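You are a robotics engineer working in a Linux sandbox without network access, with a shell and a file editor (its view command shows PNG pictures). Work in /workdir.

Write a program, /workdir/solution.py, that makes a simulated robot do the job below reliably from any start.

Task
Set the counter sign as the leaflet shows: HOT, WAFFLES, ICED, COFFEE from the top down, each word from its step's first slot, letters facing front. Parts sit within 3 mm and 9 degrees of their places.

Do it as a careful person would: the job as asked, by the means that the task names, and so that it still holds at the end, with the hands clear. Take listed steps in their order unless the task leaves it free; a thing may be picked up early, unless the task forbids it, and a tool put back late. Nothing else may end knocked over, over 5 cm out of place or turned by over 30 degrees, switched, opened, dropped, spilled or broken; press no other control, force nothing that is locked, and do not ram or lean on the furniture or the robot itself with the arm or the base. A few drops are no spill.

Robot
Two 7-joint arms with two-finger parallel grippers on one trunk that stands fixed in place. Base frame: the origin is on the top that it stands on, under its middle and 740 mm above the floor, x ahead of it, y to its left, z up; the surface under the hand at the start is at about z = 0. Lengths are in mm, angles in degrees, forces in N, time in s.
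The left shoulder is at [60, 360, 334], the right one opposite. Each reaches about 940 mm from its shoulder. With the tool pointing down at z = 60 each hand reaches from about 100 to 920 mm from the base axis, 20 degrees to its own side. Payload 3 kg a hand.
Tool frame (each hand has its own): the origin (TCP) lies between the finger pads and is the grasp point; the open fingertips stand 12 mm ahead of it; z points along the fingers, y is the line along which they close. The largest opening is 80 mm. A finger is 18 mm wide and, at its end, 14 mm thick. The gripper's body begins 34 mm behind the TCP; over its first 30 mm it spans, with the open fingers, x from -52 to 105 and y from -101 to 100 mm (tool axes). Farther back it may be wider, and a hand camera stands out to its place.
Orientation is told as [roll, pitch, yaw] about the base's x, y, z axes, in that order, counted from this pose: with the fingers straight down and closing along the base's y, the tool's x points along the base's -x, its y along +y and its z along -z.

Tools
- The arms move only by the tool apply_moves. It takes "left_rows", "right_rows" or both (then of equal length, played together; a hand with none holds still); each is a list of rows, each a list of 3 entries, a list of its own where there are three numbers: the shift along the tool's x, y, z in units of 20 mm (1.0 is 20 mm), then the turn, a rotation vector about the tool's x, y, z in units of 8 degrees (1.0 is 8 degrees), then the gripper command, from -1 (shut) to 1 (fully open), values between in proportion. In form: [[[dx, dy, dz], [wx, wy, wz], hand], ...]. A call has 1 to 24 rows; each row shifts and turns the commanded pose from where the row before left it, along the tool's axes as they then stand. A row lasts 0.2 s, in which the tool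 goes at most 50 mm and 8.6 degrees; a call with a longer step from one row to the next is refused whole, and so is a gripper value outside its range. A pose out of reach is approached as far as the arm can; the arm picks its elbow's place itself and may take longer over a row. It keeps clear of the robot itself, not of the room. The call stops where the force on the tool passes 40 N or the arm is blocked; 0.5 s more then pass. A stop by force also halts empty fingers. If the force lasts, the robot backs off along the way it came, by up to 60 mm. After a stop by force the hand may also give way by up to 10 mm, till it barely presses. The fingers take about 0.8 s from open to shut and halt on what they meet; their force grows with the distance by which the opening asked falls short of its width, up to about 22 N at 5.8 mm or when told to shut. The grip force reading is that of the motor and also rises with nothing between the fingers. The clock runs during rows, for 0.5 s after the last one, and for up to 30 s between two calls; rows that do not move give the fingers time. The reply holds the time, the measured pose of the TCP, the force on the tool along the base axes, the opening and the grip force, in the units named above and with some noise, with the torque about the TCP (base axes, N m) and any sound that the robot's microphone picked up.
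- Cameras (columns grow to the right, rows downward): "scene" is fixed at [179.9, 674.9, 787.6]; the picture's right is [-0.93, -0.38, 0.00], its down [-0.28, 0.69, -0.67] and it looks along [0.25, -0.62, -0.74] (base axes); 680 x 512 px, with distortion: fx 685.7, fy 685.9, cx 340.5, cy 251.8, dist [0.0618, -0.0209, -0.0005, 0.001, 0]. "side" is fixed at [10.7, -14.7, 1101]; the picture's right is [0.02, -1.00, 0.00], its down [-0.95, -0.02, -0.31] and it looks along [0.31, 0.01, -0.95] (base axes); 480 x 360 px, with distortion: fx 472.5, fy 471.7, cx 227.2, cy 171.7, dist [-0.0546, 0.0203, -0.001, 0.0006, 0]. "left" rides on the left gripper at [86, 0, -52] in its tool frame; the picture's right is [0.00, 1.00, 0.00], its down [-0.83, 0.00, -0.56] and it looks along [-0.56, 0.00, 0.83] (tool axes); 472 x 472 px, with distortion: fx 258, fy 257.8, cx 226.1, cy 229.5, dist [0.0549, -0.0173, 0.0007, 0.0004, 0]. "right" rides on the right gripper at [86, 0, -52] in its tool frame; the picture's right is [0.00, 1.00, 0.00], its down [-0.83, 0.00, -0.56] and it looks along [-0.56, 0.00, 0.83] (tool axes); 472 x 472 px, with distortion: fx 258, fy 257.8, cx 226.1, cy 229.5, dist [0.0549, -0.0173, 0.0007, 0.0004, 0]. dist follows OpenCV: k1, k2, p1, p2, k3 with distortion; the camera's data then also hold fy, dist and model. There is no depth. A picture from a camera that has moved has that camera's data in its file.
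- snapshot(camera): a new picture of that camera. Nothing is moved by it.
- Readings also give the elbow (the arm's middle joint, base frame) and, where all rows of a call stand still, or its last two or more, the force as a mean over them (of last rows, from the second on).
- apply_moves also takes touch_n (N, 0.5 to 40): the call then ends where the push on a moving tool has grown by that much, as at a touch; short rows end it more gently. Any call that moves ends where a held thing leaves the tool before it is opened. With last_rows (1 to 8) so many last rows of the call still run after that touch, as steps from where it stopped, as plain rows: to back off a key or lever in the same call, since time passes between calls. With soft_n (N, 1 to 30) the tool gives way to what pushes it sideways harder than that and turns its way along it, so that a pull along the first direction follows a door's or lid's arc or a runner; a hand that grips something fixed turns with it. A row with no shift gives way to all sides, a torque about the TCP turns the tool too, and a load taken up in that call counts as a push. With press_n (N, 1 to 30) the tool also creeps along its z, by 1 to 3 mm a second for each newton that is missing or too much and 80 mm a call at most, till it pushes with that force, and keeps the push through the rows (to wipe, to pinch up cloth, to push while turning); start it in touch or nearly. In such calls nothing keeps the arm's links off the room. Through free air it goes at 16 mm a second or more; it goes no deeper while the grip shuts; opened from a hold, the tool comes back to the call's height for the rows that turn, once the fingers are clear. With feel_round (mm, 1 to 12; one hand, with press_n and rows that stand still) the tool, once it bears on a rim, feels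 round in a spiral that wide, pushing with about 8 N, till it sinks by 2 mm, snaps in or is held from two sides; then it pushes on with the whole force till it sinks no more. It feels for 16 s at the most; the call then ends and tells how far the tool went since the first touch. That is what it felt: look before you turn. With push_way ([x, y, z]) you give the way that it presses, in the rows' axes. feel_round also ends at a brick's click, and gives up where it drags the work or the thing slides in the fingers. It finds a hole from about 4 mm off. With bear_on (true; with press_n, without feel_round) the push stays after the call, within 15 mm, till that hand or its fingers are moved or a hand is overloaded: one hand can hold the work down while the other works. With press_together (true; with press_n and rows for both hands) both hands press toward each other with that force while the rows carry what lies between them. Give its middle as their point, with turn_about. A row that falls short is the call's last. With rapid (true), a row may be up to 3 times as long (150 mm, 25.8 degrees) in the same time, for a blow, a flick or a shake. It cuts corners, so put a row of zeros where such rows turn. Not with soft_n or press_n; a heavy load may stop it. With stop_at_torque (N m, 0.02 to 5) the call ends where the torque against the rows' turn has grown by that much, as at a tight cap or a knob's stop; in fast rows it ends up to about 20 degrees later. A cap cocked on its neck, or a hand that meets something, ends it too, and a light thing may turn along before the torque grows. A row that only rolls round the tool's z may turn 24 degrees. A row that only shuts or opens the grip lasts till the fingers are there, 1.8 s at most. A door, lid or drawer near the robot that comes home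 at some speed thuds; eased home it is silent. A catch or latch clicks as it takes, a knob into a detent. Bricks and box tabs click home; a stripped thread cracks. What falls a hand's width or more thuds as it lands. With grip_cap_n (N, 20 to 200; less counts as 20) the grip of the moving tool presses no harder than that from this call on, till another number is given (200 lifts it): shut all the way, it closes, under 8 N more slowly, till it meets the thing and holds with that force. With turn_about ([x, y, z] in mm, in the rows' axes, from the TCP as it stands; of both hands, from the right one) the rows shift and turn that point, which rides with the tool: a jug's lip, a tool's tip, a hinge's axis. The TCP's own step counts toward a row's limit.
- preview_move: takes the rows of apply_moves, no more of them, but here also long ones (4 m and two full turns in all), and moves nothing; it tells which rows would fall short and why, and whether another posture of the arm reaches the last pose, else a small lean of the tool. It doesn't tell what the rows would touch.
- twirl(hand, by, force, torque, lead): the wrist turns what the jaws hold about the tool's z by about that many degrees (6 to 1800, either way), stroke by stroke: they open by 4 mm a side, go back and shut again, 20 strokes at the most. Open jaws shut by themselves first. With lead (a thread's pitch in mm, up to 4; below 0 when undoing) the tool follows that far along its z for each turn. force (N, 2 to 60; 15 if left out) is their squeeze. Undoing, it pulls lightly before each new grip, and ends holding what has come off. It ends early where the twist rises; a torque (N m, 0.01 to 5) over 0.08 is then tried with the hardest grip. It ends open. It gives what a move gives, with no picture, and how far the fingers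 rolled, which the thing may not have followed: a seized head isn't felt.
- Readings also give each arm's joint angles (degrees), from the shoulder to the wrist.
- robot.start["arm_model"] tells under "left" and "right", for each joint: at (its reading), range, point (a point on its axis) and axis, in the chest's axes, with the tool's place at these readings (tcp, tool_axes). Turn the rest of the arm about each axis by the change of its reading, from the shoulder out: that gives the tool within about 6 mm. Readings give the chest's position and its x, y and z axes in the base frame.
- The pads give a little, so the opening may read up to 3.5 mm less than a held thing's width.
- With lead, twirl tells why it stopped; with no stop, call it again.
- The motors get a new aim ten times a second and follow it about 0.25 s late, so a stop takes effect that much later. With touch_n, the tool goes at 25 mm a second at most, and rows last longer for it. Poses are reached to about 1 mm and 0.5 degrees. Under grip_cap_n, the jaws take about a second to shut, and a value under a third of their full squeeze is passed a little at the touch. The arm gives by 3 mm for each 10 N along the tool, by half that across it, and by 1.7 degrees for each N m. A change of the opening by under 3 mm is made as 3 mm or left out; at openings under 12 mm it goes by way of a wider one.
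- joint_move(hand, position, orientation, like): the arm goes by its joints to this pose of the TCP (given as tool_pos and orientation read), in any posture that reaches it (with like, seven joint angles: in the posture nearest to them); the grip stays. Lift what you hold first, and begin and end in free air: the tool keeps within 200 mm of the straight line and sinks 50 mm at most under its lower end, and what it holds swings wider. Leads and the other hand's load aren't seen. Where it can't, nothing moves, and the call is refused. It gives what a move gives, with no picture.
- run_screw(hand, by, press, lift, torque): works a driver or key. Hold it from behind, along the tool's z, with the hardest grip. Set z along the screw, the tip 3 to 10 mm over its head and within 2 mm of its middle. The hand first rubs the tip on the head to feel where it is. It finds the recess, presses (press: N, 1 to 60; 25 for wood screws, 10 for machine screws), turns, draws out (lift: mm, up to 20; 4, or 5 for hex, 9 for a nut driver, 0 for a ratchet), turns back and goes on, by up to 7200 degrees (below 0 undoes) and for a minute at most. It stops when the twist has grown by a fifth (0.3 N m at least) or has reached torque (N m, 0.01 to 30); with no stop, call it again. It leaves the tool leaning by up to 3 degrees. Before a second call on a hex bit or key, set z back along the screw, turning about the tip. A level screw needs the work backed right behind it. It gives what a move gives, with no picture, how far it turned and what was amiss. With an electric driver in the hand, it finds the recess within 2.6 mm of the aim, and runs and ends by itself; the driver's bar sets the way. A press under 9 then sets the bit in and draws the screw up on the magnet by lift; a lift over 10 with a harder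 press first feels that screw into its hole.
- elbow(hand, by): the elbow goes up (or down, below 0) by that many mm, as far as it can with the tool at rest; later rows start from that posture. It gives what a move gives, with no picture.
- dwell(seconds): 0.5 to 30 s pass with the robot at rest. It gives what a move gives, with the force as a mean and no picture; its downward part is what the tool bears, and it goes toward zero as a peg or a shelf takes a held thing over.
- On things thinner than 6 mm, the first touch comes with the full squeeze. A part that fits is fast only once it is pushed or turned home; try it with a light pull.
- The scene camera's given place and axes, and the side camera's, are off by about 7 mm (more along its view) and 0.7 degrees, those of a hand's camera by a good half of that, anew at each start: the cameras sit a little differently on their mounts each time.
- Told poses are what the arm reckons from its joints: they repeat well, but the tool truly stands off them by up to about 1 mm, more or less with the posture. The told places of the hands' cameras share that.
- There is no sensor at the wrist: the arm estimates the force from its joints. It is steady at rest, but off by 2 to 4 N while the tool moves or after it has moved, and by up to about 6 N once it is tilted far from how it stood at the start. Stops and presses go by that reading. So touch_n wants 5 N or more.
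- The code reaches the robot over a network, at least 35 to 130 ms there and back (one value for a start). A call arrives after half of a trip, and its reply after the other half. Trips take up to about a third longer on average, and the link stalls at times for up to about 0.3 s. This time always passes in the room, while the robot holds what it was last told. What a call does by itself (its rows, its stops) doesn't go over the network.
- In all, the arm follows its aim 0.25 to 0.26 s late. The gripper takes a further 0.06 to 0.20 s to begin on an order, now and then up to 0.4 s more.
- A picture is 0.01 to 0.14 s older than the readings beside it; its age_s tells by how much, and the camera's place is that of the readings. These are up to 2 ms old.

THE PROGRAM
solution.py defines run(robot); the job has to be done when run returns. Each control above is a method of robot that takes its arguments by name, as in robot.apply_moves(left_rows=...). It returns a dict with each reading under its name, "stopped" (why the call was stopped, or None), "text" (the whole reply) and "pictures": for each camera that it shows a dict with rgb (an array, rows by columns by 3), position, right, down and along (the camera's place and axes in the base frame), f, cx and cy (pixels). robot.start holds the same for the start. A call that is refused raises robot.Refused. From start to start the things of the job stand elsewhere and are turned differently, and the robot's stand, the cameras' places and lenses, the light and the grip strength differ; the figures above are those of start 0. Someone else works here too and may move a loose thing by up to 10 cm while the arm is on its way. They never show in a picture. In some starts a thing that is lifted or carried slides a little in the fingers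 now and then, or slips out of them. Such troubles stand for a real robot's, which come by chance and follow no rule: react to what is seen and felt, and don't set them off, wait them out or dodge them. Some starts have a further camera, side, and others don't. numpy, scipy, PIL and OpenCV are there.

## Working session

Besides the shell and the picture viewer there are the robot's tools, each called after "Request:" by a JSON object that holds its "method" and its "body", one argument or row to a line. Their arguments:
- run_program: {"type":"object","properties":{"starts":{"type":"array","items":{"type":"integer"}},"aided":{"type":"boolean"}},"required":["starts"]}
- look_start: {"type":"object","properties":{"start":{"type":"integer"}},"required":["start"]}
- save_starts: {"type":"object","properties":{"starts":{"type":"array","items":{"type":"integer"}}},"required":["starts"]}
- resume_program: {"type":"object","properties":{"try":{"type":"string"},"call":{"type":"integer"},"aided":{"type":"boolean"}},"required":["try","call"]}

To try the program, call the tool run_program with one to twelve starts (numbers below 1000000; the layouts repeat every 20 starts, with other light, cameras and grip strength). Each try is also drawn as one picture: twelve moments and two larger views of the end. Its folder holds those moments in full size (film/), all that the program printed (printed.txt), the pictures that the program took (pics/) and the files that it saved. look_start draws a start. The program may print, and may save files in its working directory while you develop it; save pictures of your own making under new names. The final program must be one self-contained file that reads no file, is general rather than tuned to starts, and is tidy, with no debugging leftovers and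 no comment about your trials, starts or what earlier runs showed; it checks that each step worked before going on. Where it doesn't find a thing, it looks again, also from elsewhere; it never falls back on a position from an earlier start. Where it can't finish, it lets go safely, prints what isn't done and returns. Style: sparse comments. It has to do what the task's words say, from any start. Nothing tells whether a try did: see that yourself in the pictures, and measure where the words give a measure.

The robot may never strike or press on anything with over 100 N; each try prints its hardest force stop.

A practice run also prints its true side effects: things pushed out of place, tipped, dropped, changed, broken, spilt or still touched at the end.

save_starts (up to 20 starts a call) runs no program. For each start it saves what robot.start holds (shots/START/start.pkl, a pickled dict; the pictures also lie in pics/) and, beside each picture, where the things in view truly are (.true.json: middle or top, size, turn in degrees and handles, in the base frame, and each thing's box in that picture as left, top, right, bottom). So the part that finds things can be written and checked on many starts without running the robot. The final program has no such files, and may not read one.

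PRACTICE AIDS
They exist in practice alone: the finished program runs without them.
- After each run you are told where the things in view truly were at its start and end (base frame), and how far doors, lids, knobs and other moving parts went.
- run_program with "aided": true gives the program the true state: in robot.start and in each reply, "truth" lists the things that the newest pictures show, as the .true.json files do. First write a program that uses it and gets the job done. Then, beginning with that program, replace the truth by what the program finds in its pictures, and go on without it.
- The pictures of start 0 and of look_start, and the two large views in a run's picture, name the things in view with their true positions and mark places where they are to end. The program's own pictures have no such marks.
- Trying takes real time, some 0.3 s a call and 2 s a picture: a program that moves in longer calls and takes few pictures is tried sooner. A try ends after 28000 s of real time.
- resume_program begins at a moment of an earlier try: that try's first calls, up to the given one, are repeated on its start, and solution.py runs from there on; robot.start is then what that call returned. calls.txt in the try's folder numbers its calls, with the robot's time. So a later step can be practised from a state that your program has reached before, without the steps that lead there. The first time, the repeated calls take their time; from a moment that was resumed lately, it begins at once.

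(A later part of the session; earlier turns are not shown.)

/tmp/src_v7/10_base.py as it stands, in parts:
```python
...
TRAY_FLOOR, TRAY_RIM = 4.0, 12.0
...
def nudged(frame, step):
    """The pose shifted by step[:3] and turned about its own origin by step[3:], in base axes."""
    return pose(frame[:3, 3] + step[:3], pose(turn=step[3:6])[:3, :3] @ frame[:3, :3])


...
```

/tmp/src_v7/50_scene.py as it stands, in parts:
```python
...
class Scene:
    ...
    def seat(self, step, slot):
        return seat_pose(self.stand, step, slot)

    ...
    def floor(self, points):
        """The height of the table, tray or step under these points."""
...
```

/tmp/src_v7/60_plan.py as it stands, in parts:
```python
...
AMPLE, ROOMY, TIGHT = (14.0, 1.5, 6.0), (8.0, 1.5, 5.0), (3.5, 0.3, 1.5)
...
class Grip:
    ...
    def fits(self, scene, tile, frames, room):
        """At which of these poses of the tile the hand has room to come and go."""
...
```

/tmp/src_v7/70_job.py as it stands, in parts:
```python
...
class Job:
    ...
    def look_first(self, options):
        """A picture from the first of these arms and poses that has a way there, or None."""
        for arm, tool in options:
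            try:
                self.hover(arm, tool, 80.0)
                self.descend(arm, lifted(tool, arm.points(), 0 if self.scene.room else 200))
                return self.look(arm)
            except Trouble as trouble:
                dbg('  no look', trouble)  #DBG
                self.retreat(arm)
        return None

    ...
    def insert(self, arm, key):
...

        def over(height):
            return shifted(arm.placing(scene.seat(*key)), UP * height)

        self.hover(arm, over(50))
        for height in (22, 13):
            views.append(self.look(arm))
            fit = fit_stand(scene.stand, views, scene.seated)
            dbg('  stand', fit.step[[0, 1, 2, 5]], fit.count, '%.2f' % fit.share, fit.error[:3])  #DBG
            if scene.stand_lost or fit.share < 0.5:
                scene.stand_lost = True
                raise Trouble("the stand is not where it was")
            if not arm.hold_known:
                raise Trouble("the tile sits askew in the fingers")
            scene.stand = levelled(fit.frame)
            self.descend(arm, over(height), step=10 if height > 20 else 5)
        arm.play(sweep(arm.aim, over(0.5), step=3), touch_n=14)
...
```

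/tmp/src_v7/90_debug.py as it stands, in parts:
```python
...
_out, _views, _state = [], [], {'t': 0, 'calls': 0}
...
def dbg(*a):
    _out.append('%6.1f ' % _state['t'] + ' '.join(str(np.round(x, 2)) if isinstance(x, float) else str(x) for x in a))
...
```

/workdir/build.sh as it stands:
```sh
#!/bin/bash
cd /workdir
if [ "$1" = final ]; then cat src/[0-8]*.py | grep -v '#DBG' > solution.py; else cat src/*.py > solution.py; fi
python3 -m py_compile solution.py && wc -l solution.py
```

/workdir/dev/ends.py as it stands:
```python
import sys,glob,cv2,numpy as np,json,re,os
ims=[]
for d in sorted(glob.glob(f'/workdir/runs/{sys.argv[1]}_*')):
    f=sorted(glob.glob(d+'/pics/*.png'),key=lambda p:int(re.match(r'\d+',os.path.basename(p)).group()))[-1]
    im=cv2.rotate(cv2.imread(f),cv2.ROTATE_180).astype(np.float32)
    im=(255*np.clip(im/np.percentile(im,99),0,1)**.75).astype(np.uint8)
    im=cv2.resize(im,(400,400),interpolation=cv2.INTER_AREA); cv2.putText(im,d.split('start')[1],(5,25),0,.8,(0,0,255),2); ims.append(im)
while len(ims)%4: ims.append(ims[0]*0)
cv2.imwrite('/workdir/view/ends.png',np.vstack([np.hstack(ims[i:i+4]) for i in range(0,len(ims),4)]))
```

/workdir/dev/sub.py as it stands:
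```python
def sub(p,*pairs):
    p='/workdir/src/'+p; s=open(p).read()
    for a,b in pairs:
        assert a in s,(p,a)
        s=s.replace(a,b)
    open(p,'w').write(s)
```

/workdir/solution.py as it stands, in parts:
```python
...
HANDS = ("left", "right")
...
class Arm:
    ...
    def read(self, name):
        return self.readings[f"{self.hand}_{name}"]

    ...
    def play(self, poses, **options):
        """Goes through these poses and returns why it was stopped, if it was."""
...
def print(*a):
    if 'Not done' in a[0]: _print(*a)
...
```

```bash
cd /workdir; cat > exp/e26.py <<'E'

_carry_out = Job.carry_out
_n = [0]
def carry_out(self, tile, grip, target, key=None):
    scene = self.scene
    rng = _state.setdefault('rng', np.random.default_rng(int(abs(scene.stand[0, 3]) * 100)))
    _n[0] += 1
    if _n[0] in (1, 7, 15, 22):
        a, r = rng.uniform(0, 6.28), rng.uniform(15, 100)
        scene.stand = nudged(scene.stand, np.array([r * np.cos(a), r * np.sin(a), 0, 0, 0, rng.uniform(-8, 8)]))
        dbg('INJECT stand', r, a)
        if key: target = scene.seat(*key)
    if _n[0] in (3, 10, 12, 18, 25):
        for _ in range(100):
            a, r = rng.uniform(0, 6.28), rng.uniform(8, 100)
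            frame = nudged(tile.frame, np.array([r * np.cos(a), r * np.sin(a), 0, 0, 0, rng.uniform(-25, 25)]))
            if grip.fits(scene, tile, frame, ROOMY)[0] and scene.floor(frame[:3, 3]) == TRAY_FLOOR:
                tile.frame = frame
                dbg('INJECT tile', tile.letter, r)
                break
    return _carry_out(self, tile, grip, target, key)
Job.carry_out = carry_out
E
./build.sh
```

```text
1983 solution.py
```

Request:
{"method": "resume_program", "body": {
  "try": "022_start47",
  "call": 89
}}

```text
start 47: the program crashed; ended at 153 s after 0 calls; force stops 0; side effects: none; picture: runs/031_start47/film.png
truly, at the start (base frame, mm): sign stand middle [318.0, -38.0, 64.0], turned -90.0 degrees; letter c tile middle [254.0, 188.0, 26.0], turned -83.0 degrees; letter o tile middle [211.0, -318.0, 26.0], turned -89.0 degrees; letter f tile middle [335.0, 349.0, 26.0], turned -83.0 degrees; letter f tile middle [239.0, 307.0, 26.0], turned -83.0 degrees; letter e tile middle [445.0, 272.0, 26.0], turned -83.0 degrees; letter e tile middle [313.0, -406.0, 26.0], turned -89.0 degrees; letter i tile middle [213.0, -378.0, 26.0], turned -89.0 degrees; letter c tile middle [310.0, -226.0, 26.0], turned -89.0 degrees; letter e tile middle [411.0, -314.0, 26.0], turned -89.0 degrees; letter d tile middle [453.0, 213.0, 26.0], turned -83.0 degrees; letter w tile middle [372.0, 252.0, 26.0], turned 90.0 degrees; letter a tile middle [210.0, -258.0, 26.0], turned -89.0 degrees; letter f tile middle [410.0, -254.0, 26.0], turned -89.0 degrees; letter f tile middle [412.0, -374.0, 26.0], turned -89.0 degrees; letter l tile middle [357.0, 170.0, 26.0], turned -83.0 degrees
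truly, at the end (base frame, mm): sign stand middle [231.0, -40.0, 64.0], turned -90.0 degrees; letter c tile middle [254.0, 188.0, 26.0], turned -83.0 degrees; letter o tile middle [211.0, -318.0, 26.0], turned -89.0 degrees; letter f tile middle [335.0, 349.0, 26.0], turned -83.0 degrees; letter f tile middle [239.0, 307.0, 26.0], turned -83.0 degrees; letter e tile middle [445.0, 272.0, 26.0], turned -83.0 degrees; letter e tile middle [313.0, -406.0, 26.0], turned -89.0 degrees; letter i tile middle [213.0, -378.0, 26.0], turned -89.0 degrees; letter c tile middle [310.0, -226.0, 26.0], turned -89.0 degrees; letter e tile middle [411.0, -314.0, 26.0], turned -89.0 degrees; letter d tile middle [453.0, 213.0, 26.0], turned -83.0 degrees; letter w tile middle [372.0, 252.0, 26.0], turned 90.0 degrees; letter a tile middle [210.0, -258.0, 26.0], turned -89.0 degrees; letter f tile middle [410.0, -254.0, 26.0], turned -89.0 degrees; letter f tile middle [412.0, -374.0, 26.0], turned -89.0 degrees; letter l tile middle [357.0, 170.0, 26.0], turned -83.0 degrees
EXC KeyError: 'left'
Traceback (most recent call last):
  File "solution.py", line 1979, in run
    s = _state['job'].scene
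        ~~~~~~^^^^^^^
KeyError: 'job'
```

```bash
cd /workdir; cat > exp/e27.py <<'E'

_run = run
def run(robot):
    pictures = dict(robot.start['pictures'])
    for hand in HANDS:
        pictures.update(robot.snapshot(camera=hand)['pictures'])
    robot.start['pictures'] = pictures
    _run(robot)
E
cat src/*.py exp/e27.py > solution.py
```

```text
(no output)
```

Request:
{"method": "resume_program", "body": {
  "try": "022_start47",
  "call": 89,
  "aided": true
}}

```text
start 47: the program ran to its end; ended at 1157 s after 658 calls; force stops 0; side effects: none; picture: runs/032_start47/film.png
truly, at the start (base frame, mm): sign stand middle [318.0, -38.0, 64.0], turned -90.0 degrees; letter c tile middle [254.0, 188.0, 26.0], turned -83.0 degrees; letter o tile middle [211.0, -318.0, 26.0], turned -89.0 degrees; letter f tile middle [335.0, 349.0, 26.0], turned -83.0 degrees; letter f tile middle [239.0, 307.0, 26.0], turned -83.0 degrees; letter e tile middle [445.0, 272.0, 26.0], turned -83.0 degrees; letter e tile middle [313.0, -406.0, 26.0], turned -89.0 degrees; letter i tile middle [213.0, -378.0, 26.0], turned -89.0 degrees; letter c tile middle [310.0, -226.0, 26.0], turned -89.0 degrees; letter e tile middle [411.0, -314.0, 26.0], turned -89.0 degrees; letter d tile middle [453.0, 213.0, 26.0], turned -83.0 degrees; letter w tile middle [372.0, 252.0, 26.0], turned 90.0 degrees; letter a tile middle [210.0, -258.0, 26.0], turned -89.0 degrees; letter f tile middle [410.0, -254.0, 26.0], turned -89.0 degrees; letter f tile middle [412.0, -374.0, 26.0], turned -89.0 degrees; letter l tile middle [357.0, 170.0, 26.0], turned -83.0 degrees
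truly, at the end (base frame, mm): sign stand middle [260.0, -40.0, 64.0], turned -90.0 degrees; letter c tile middle [191.0, 53.0, 38.0], turned -90.0 degrees; letter o tile middle [329.0, 22.0, 140.0], turned -90.0 degrees; letter f tile middle [284.0, -9.0, 106.0], turned -90.0 degrees; letter f tile middle [283.0, -39.0, 106.0], turned -90.0 degrees; letter e tile middle [191.0, -71.0, 38.0], turned -90.0 degrees; letter e tile middle [284.0, -101.0, 106.0], turned -90.0 degrees; letter i tile middle [237.0, 53.0, 72.0], turned -90.0 degrees; letter c tile middle [237.0, 23.0, 72.0], turned -90.0 degrees; letter e tile middle [237.0, -9.0, 72.0], turned -90.0 degrees; letter d tile middle [237.0, -40.0, 72.0], turned -90.0 degrees; letter w tile middle [283.0, 53.0, 106.0], turned -90.0 degrees; letter a tile middle [283.0, 22.0, 106.0], turned -90.0 degrees; letter f tile middle [191.0, -40.0, 38.0], turned -90.0 degrees; letter f tile middle [191.0, -9.0, 38.0], turned -90.0 degrees; letter l tile middle [283.0, -71.0, 106.0], turned -90.0 degrees
1157.0 END seated 20 calls 650 real 460 cpu 48 sounds 0 troubles 0 feel 0
```

```bash
cd /workdir; cat src/*.py exp/e26.py > solution.py
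```

```text
(no output)
```

Request:
{"method": "run_program", "body": {
  "starts": [91,94,96,84],
  "aided": true
}}

```text
start 91: the program ran to its end; ended at 1164 s after 755 calls; force stops 0; side effects: none; picture: runs/033_start91/film.png
truly, at the start (base frame, mm): sign stand middle [368.0, -38.0, 64.0], turned -90.0 degrees; letter c tile middle [273.0, 202.0, 26.0], turned -89.0 degrees; letter o tile middle [268.0, -313.0, 26.0], turned -90.0 degrees; letter f tile middle [371.0, 354.0, 26.0], turned -89.0 degrees; letter f tile middle [271.0, 322.0, 26.0], turned -89.0 degrees; letter e tile middle [472.0, 266.0, 26.0], turned -89.0 degrees; letter e tile middle [368.0, -403.0, 26.0], turned -90.0 degrees; letter i tile middle [268.0, -373.0, 26.0], turned -90.0 degrees; letter c tile middle [368.0, -223.0, 26.0], turned -90.0 degrees; letter e tile middle [430.0, -332.0, 26.0], turned -5.0 degrees; letter d tile middle [473.0, 206.0, 26.0], turned -89.0 degrees; letter w tile middle [427.0, 269.0, 26.0], turned 18.0 degrees; letter a tile middle [268.0, -253.0, 26.0], turned -90.0 degrees; letter f tile middle [468.0, -253.0, 26.0], turned -90.0 degrees; letter f tile middle [468.0, -373.0, 26.0], turned -90.0 degrees; letter l tile middle [374.0, 174.0, 26.0], turned -89.0 degrees
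truly, at the end (base frame, mm): sign stand middle [370.0, -37.0, 64.0], turned -91.0 degrees; letter c tile middle [347.0, 25.0, 72.0], turned -90.0 degrees; letter o tile middle [302.0, 26.0, 38.0], turned -90.0 degrees; letter f tile middle [301.0, -5.0, 38.0], turned -90.0 degrees; letter f tile middle [393.0, -7.0, 106.0], turned -91.0 degrees; letter e tile middle [391.0, -100.0, 106.0], turned -91.0 degrees; letter e tile middle [300.0, -66.0, 38.0], turned -91.0 degrees; letter i tile middle [348.0, 57.0, 72.0], turned -91.0 degrees; letter c tile middle [302.0, 57.0, 38.0], turned -91.0 degrees; letter e tile middle [347.0, -5.0, 72.0], turned -91.0 degrees; letter d tile middle [347.0, -37.0, 72.0], turned -91.0 degrees; letter w tile middle [395.0, 55.0, 106.0], turned -91.0 degrees; letter a tile middle [394.0, 24.0, 106.0], turned -91.0 degrees; letter f tile middle [301.0, -36.0, 38.0], turned -91.0 degrees; letter f tile middle [393.0, -38.0, 106.0], turned -91.0 degrees; letter l tile middle [392.0, -69.0, 106.0], turned -91.0 degrees
1163.8 END seated 20 calls 751 real 582 cpu 104 sounds 0 troubles 9 feel 0

start 94: the program ran to its end; ended at 1479 s after 942 calls; force stops 0; side effects: none; picture: runs/033_start94/film.png
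truly, at the start (base frame, mm): sign stand middle [289.0, -35.0, 64.0], turned -89.0 degrees; letter c tile middle [225.0, 183.0, 26.0], turned -92.0 degrees; letter o tile middle [218.0, -313.0, 26.0], turned -90.0 degrees; letter f tile middle [330.0, 330.0, 26.0], turned -92.0 degrees; letter f tile middle [229.0, 303.0, 26.0], turned -92.0 degrees; letter e tile middle [427.0, 237.0, 26.0], turned -92.0 degrees; letter e tile middle [318.0, -403.0, 26.0], turned -90.0 degrees; letter i tile middle [218.0, -373.0, 26.0], turned -90.0 degrees; letter c tile middle [318.0, -223.0, 26.0], turned -90.0 degrees; letter e tile middle [379.0, -364.0, 26.0], turned 131.0 degrees; letter d tile middle [425.0, 177.0, 26.0], turned -92.0 degrees; letter w tile middle [294.0, 214.0, 26.0], turned 160.0 degrees; letter a tile middle [218.0, -253.0, 26.0], turned -90.0 degrees; letter f tile middle [418.0, -253.0, 26.0], turned -90.0 degrees; letter f tile middle [418.0, -373.0, 26.0], turned -90.0 degrees; letter l tile middle [324.0, 150.0, 26.0], turned -92.0 degrees
truly, at the end (base frame, mm): sign stand middle [292.0, -34.0, 64.0], turned -89.0 degrees; letter c tile middle [220.0, 57.0, 38.0], turned -89.0 degrees; letter o tile middle [359.0, 28.0, 140.0], turned -89.0 degrees; letter f tile middle [222.0, -5.0, 38.0], turned -89.0 degrees; letter f tile middle [315.0, -33.0, 106.0], turned -89.0 degrees; letter e tile middle [223.0, -67.0, 38.0], turned -89.0 degrees; letter e tile middle [316.0, -95.0, 106.0], turned -89.0 degrees; letter i tile middle [267.0, 58.0, 72.0], turned -89.0 degrees; letter c tile middle [267.0, 28.0, 72.0], turned -89.0 degrees; letter e tile middle [268.0, -4.0, 72.0], turned -89.0 degrees; letter d tile middle [268.0, -35.0, 72.0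], turned -89.0 degrees; letter w tile middle [313.0, 59.0, 106.0], turned -89.0 degrees; letter a tile middle [313.0, 28.0, 106.0], turned -89.0 degrees; letter f tile middle [314.0, -2.0, 106.0], turned -89.0 degrees; letter f tile middle [222.0, -36.0, 38.0], turned -89.0 degrees; letter l tile middle [315.0, -65.0, 106.0], turned -89.0 degrees
1478.7 END seated 20 calls 934 real 705 cpu 119 sounds 0 troubles 9 feel 0

start 96: the program ran to its end; ended at 1716 s after 1028 calls; force stops 0; side effects: none; picture: runs/033_start96/film.png
truly, at the start (base frame, mm): sign stand middle [302.0, -36.0, 64.0], turned -90.0 degrees; letter c tile middle [187.0, 187.0, 26.0], turned -91.0 degrees; letter o tile middle [218.0, -313.0, 26.0], turned -90.0 degrees; letter f tile middle [290.0, 335.0, 26.0], turned -91.0 degrees; letter f tile middle [189.0, 307.0, 26.0], turned -91.0 degrees; letter e tile middle [388.0, 243.0, 26.0], turned -91.0 degrees; letter e tile middle [318.0, -403.0, 26.0], turned -90.0 degrees; letter i tile middle [218.0, -373.0, 26.0], turned -90.0 degrees; letter c tile middle [318.0, -223.0, 26.0], turned -90.0 degrees; letter e tile middle [418.0, -313.0, 26.0], turned -90.0 degrees; letter d tile middle [387.0, 183.0, 26.0], turned -91.0 degrees; letter w tile middle [335.0, 270.0, 26.0], turned 27.0 degrees; letter a tile middle [218.0, -253.0, 26.0], turned -90.0 degrees; letter f tile middle [381.0, -295.0, 26.0], turned 123.0 degrees; letter f tile middle [418.0, -373.0, 26.0], turned -90.0 degrees; letter l tile middle [287.0, 155.0, 26.0], turned -91.0 degrees
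truly, at the end (base frame, mm): sign stand middle [303.0, -35.0, 64.0], turned -90.0 degrees; letter c tile middle [234.0, 58.0, 38.0], turned -90.0 degrees; letter o tile middle [372.0, 26.0, 140.0], turned -90.0 degrees; letter f tile middle [233.0, -35.0, 38.0], turned -90.0 degrees; letter f tile middle [326.0, -35.0, 106.0], turned -90.0 degrees; letter e tile middle [233.0, -67.0, 38.0], turned -90.0 degrees; letter e tile middle [280.0, -5.0, 72.0], turned -90.0 degrees; letter i tile middle [280.0, 57.0, 72.0], turned -91.0 degrees; letter c tile middle [279.0, 27.0, 72.0], turned -90.0 degrees; letter e tile middle [326.0, -97.0, 106.0], turned -90.0 degrees; letter d tile middle [280.0, -35.0, 72.0], turned -90.0 degrees; letter w tile middle [325.0, 58.0, 106.0], turned -90.0 degrees; letter a tile middle [325.0, 26.0, 106.0], turned -90.0 degrees; letter f tile middle [234.0, -5.0, 38.0], turned -90.0 degrees; letter f tile middle [325.0, -4.0, 106.0], turned -90.0 degrees; letter l tile middle [325.0, -67.0, 106.0], turned -90.0 degrees
1716.3 END seated 20 calls 1012 real 792 cpu 125 sounds 0 troubles 9 feel 2

start 84: the program ran to its end; ended at 1253 s after 800 calls; force stops 0; side effects: none; picture: runs/033_start84/film.png
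truly, at the start (base frame, mm): sign stand middle [343.0, 68.0, 64.0], turned 7.0 degrees; letter c tile middle [279.0, 282.0, 26.0], turned -87.0 degrees; letter f tile middle [370.0, 437.0, 26.0], turned -87.0 degrees; letter f tile middle [272.0, 401.0, 26.0], turned -87.0 degrees; letter e tile middle [475.0, 353.0, 26.0], turned -87.0 degrees; letter e tile middle [365.0, -307.0, 26.0], turned -89.0 degrees; letter c tile middle [361.0, -127.0, 26.0], turned -89.0 degrees; letter e tile middle [463.0, -215.0, 26.0], turned -89.0 degrees; letter d tile middle [479.0, 293.0, 26.0], turned -87.0 degrees; letter w tile middle [315.0, 371.0, 26.0], turned -129.0 degrees; letter f tile middle [461.0, -155.0, 26.0], turned -89.0 degrees; letter f tile middle [464.0, -275.0, 26.0], turned -89.0 degrees; letter l tile middle [380.0, 257.0, 26.0], turned -87.0 degrees; letter e tile middle [402.0, -156.0, 26.0], turned -29.0 degrees; letter s tile middle [472.0, 413.0, 26.0], turned -87.0 degrees; letter h tile middle [335.0, 303.0, 26.0], turned -31.0 degrees
truly, at the end (base frame, mm): sign stand middle [342.0, 70.0, 64.0], turned 6.0 degrees; letter c tile middle [283.0, 40.0, 72.0], turned 7.0 degrees; letter o tile middle [273.0, 132.0, 140.0], turned 6.0 degrees; letter f tile middle [319.0, -3.0, 38.0], turned 6.0 degrees; letter f tile middle [340.0, 92.0, 106.0], turned 6.0 degrees; letter e tile middle [314.0, 43.0, 72.0], turned 6.0 degrees; letter e tile middle [380.0, 4.0, 38.0], turned 6.0 degrees; letter i tile middle [252.0, 37.0, 72.0], turned 6.0 degrees; letter e tile middle [402.0, 99.0, 106.0], turned 6.0 degrees; letter d tile middle [345.0, 46.0, 72.0], turned 6.0 degrees; letter w tile middle [247.0, 83.0, 106.0], turned 6.0 degrees; letter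 a tile middle [278.0, 86.0, 106.0], turned 6.0 degrees; letter f tile middle [309.0, 89.0, 106.0], turned 6.0 degrees; letter f tile middle [349.0, 1.0, 38.0], turned 6.0 degrees; letter l tile middle [371.0, 95.0, 106.0], turned 6.0 degrees; letter e tile middle [411.0, 7.0, 38.0], turned 6.0 degrees
1252.9 END seated 20 calls 799 real 610 cpu 94 sounds 0 troubles 9 feel 1
```

```bash
cd /workdir; for s in 91 94 96 84; do echo "== $s: inj $(grep -c INJECT runs/033_start$s/out.txt) stops: $(grep STOP runs/033_start$s/out.txt | cut -c1-70 | tr '\n' ';')"; grep TROUBLE runs/033_start$s/out.txt | cut -c16-70 | sort | uniq -c; done; python3 dev/ends.py 033; python3 - <<'E'
import cv2
im=cv2.imread('/workdir/view/ends.png'); cv2.imwrite('/workdir/view/ends.png',cv2.resize(im,None,fx=.7,fy=.7))
E
```

```text
== 91: inj 9 stops: 
      5 a tile is not where it was
      1 something has been moved
      3 the stand is not where it was
== 94: inj 9 stops: 
      3 a tile is not where it was
      3 something has been moved
      3 the stand is not where it was
== 96: inj 9 stops:  495.7   STOP rows stopped in row 5 (left hand): the force on the tool; 503.9   STOP rows stopped in row 3 (left hand): it sank and bears aga;
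      3 a tile is not where it was
      5 something has been moved
      1 the stand is not where it was
== 84: inj 9 stops:  337.5   STOP rows stopped in row 5 (left hand): the force on the tool; 353.5   STOP rows stopped in row 3 (left hand): it sank and bears aga;
      3 a tile is not where it was
      3 something has been moved
      3 the stand is not where it was
```

View /workdir/view/ends.png

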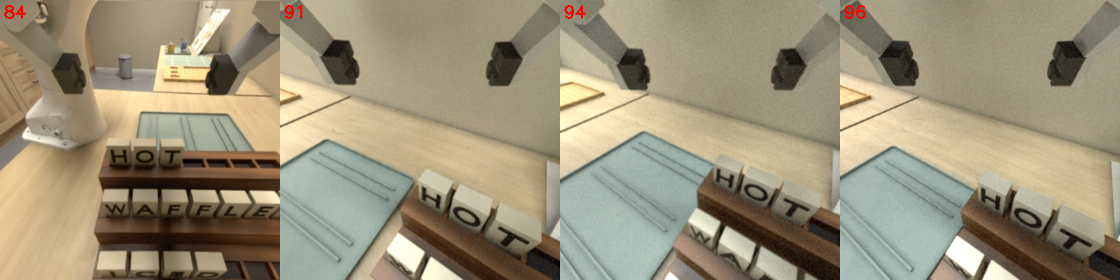

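```bash
cd /workdir; ./build.sh final; grep -nEi "dbg|traceback|pickle|open\(|truth|time\.|start [0-9]|trial|earlier run" solution.py; echo ---; grep -n "#" solution.py | grep -v -- "-----" | cut -c1-150; echo ---; grep -n "print(" solution.py; awk 'length>110' solution.py | wc -l; python3 -m pyflakes solution.py 2>&1 | head; python3 - <<'E'
import ast,re
s=open('/workdir/solution.py').read(); t=ast.parse(s)
names=[n.name for n in ast.walk(t) if isinstance(n,(ast.FunctionDef,ast.ClassDef))]
names+=[x.id for n in t.body if isinstance(n,ast.Assign) for tt in n.targets for x in ast.walk(tt) if isinstance(x,ast.Name)]
names+=[n.attr for n in ast.walk(t) if isinstance(n,ast.Attribute) and isinstance(n.ctx,ast.Store)]
print('used once:',sorted({n for n in names if len(re.findall(r'\b'+n+r'\b',s))<2}))
loads={n.attr for n in ast.walk(t) if isinstance(n,ast.Attribute) and isinstance(n.ctx,ast.Load)}
print('attrs never read:',{n.attr for n in ast.walk(t) if isinstance(n,ast.Attribute) and isinstance(n.ctx,ast.Store)}-loads)
for f in ast.walk(t):
    if isinstance(f,ast.FunctionDef):
        st={n.id for n in ast.walk(f) if isinstance(n,ast.Name) and isinstance(n.ctx,ast.Store)}|{a.arg for a in f.args.args}
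        ld={n.id for n in ast.walk(f) if isinstance(n,ast.Name) and isinstance(n.ctx,ast.Load)}
        if st-ld-{'_','self'}: print(f.name,st-ld-{'_','self'})
E
grep -n "\.error" solution.py; cat src/35_letters.py | head -60
```

```text
1904 solution.py
---
16:WORDS = ("COFFEE", "ICED", "WAFFLES", "HOT")  # the leaflet's order, from the lowest step up
21:TILE_CHAMFER = 2.0  # round the foot
35:FINGERTIP = 12.4  # ahead of the TCP
36:GRIP_DEPTH = 9.5  # of the fingertips under a tile's top; deeper, the hand would hit the steps
38:EDGE_NOISE = 0.3  # pixels
533:STROKES = {  # middle lines on the tile's front, from its centre
653:FIXTURES = [(pose((0, 0, -50)), np.array([2000.0, 2000.0, 50.0])),  # the table
654:            (pose((0, 0, 35)), np.array([55.0, 55.0, 35.0])),  # the robot's camera mast
746:                   spread(np.linspace(elbow, wrist, 5)).min(axis=0) - 125,  # from the camera mast
747:                   spread(flange - self.shoulder * (1, -1, 1)) - 203,  # from the other arm
825:        self.gate = tool_pose((450, 0, 270), -45 * self.side)  # in free air before the robot
828:        self.aim, self.opening = self.tool, 80.0  # as last commanded
829:        self.busy = True  # not out of the other arm's way
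830:        self.held = self.grip = None  # the tile in the fingers, and the grip as it was planned
831:        self.hold = None  # the tool's pose on that tile, as last seen
883:            # The robot keeps its own aim; single readings scatter round it.
907:        except Trouble:  # rows may go closer to the robot itself
1160:            core = core[core[:, 2] > fit.frame[2, 3] - 10]  # the foot may be in a slot
1184:# Room for a grip: the opening beyond the tile's width, the margins of the fingers and of the hand.
1186:MOST_MOVES = 12  # of one tile
1362:    # The fingertips lead and push low on the riser, as the stand would rock if pushed higher.
1456:        self.proved = set()  # the steps whose words have been read back
1459:        self.scans = []  # places still to be searched for missing tiles
1875:        except Exception as trouble:  # whatever went wrong, the hands have to get clear
---
1876:            print(f"Trouble: {trouble}.")
1900:            print(f"Not done: {word} lacks {', '.join(left)}." if left else f"{word} is set.")
0
python3.13: No module named pyflakes
used once: []
attrs never read: set()
325:        self.step, self.error = np.zeros(12), play.copy()
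349:        self.error[free] = np.sqrt(np.diag(np.linalg.inv(normal)))


# ---------------------------------------------------------------- reading letters

def arc(x, z, half_width, half_height, first, last):
    angles = np.radians(np.linspace(first, last, 24))
    return list(zip(x + half_width * np.cos(angles), z + half_height * np.sin(angles)))


STROKES = {  # middle lines on the tile's front, from its centre
    "A": [[(-9.0, -5), (0, 15.2), (9.0, -5)], [(-5, 1.7), (5, 1.7)]],
    "C": [arc(2.0, 5.7, 9.2, 9.2, 52, 308)],
    "D": [[(-7.6, -3.2), (-7.6, 14.5)] + arc(-1.2, 5.65, 8.9, 8.85, 90, -90) + [(-7.6, -3.2)]],
    "E": [[(4.6, 14.5), (-4.2, 14.5), (-4.2, -3.2), (4.6, -3.2)], [(-4.2, 6), (4.3, 6)]],
    "F": [[(4.3, 14.5), (-4, 14.5), (-4, -4)], [(-4, 6), (4, 6)]],
    "H": [[(-7.1, -4), (-7.1, 15)], [(7.1, -4), (7.1, 15)], [(-7, 5.9), (7, 5.9)]],
    "I": [[(0, -4), (0, 15)]],
    "L": [[(-4.5, 15), (-4.5, -3.2), (4.9, -3.2)]],
    "O": [arc(0, 5.7, 9.2, 9.2, 0, 360)],
    "S": [arc(0.5, 11, 4.2, 3.8, 40, 240) + arc(-0.2, 1, 4.7, 4.4, 65, -155)],
    "T": [[(-7, 14.5), (7, 14.5)], [(0, 14.5), (0, -4)]],
    "W": [[(-9.8, 16), (-4.6, -3.5), (0, 14.5), (4.6, -3.5), (9.8, 16)]],
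}
LETTERS = sorted(STROKES)
FLIPS = [pose(turn=turn) for turn in ((0, 0, 0), (0, 180, 0), (0, 0, 180), (180, 0, 0))]
FACE_X, FACE_Z = np.arange(-11.0, 11.5), np.arange(20.0, -20.5, -1)


def draw_glyphs():
    """Each letter upright and upside down, at a pixel a millimetre with a margin of one."""
    glyphs = []
    for letter in LETTERS:
        ink = np.zeros((43 * 8, 25 * 8), np.uint8)
        lines = [np.rint((np.array(line) * (1, -1) + (12.5, 21.5)) * 8 - 0.5).astype(np.int32)
                 for line in STROKES[letter]]
        cv2.polylines(ink, lines, False, 255, 21 if letter == "W" else 29)
        ink[:38], ink[216:] = 0, 0
        ink = cv2.resize(ink, (25, 43), interpolation=cv2.INTER_AREA) / np.float32(255)
        glyphs += [ink, ink[::-1, ::-1]]
    return np.dstack(glyphs)


GLYPHS = draw_glyphs()


def read_face(view, frame, solids):
    """Log likelihoods of each letter upright and upside down, and of none, on the front face."""
    nothing = np.zeros((len(LETTERS), 2)), 0.0
    toward = unit(carry(inverse(frame), view.eye) + (0, TILE_HALF[1], 0))
    if toward[1] > -0.25:
        return nothing
    points = carry(frame, lattice(FACE_Z, [-TILE_HALF[1]], FACE_X)[:, ::-1])
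    seen = view.shows(points, solids)
    if seen.mean() < 0.5:
        return nothing
    pixels = view.project(points).reshape(len(FACE_Z), len(FACE_X), 2)
    shade = view.sample(view.grey, pixels).ravel()[seen]

    scale = np.column_stack([pixels[20, 12] - pixels[20, 11], pixels[21, 11] - pixels[20, 11]])
    blur = np.linalg.inv(0.8 * np.linalg.inv(scale.T @ scale) + 0.2 * np.eye(2))
```

```bash
cd /workdir/dev; python3 - <<'E'
from sub import sub
sub('20_view.py',
("        self.step, self.error = np.zeros(12), play.copy()\n","        self.step = np.zeros(12)\n"),
("        self.error[free] = np.sqrt(np.diag(np.linalg.inv(normal)))\n",""))
sub('70_job.py',
(", fit.error[:3])  #DBG",")  #DBG"),
("            except Trouble as trouble:\n                dbg('  no look', trouble)  #DBG\n","            except Trouble:\n"))
E
cd ..; ./build.sh final; grep -n " as " solution.py | grep except; cp -r src /tmp/src_v8; cp solution.py /tmp/final_v8.py; md5sum solution.py
```

```text
1903 solution.py
864:        except self.robot.Refused as refusal:
1874:        except Exception as trouble:  # whatever went wrong, the hands have to get clear
3127a1c73bf487990fcaf5983764b2ae  solution.py
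```

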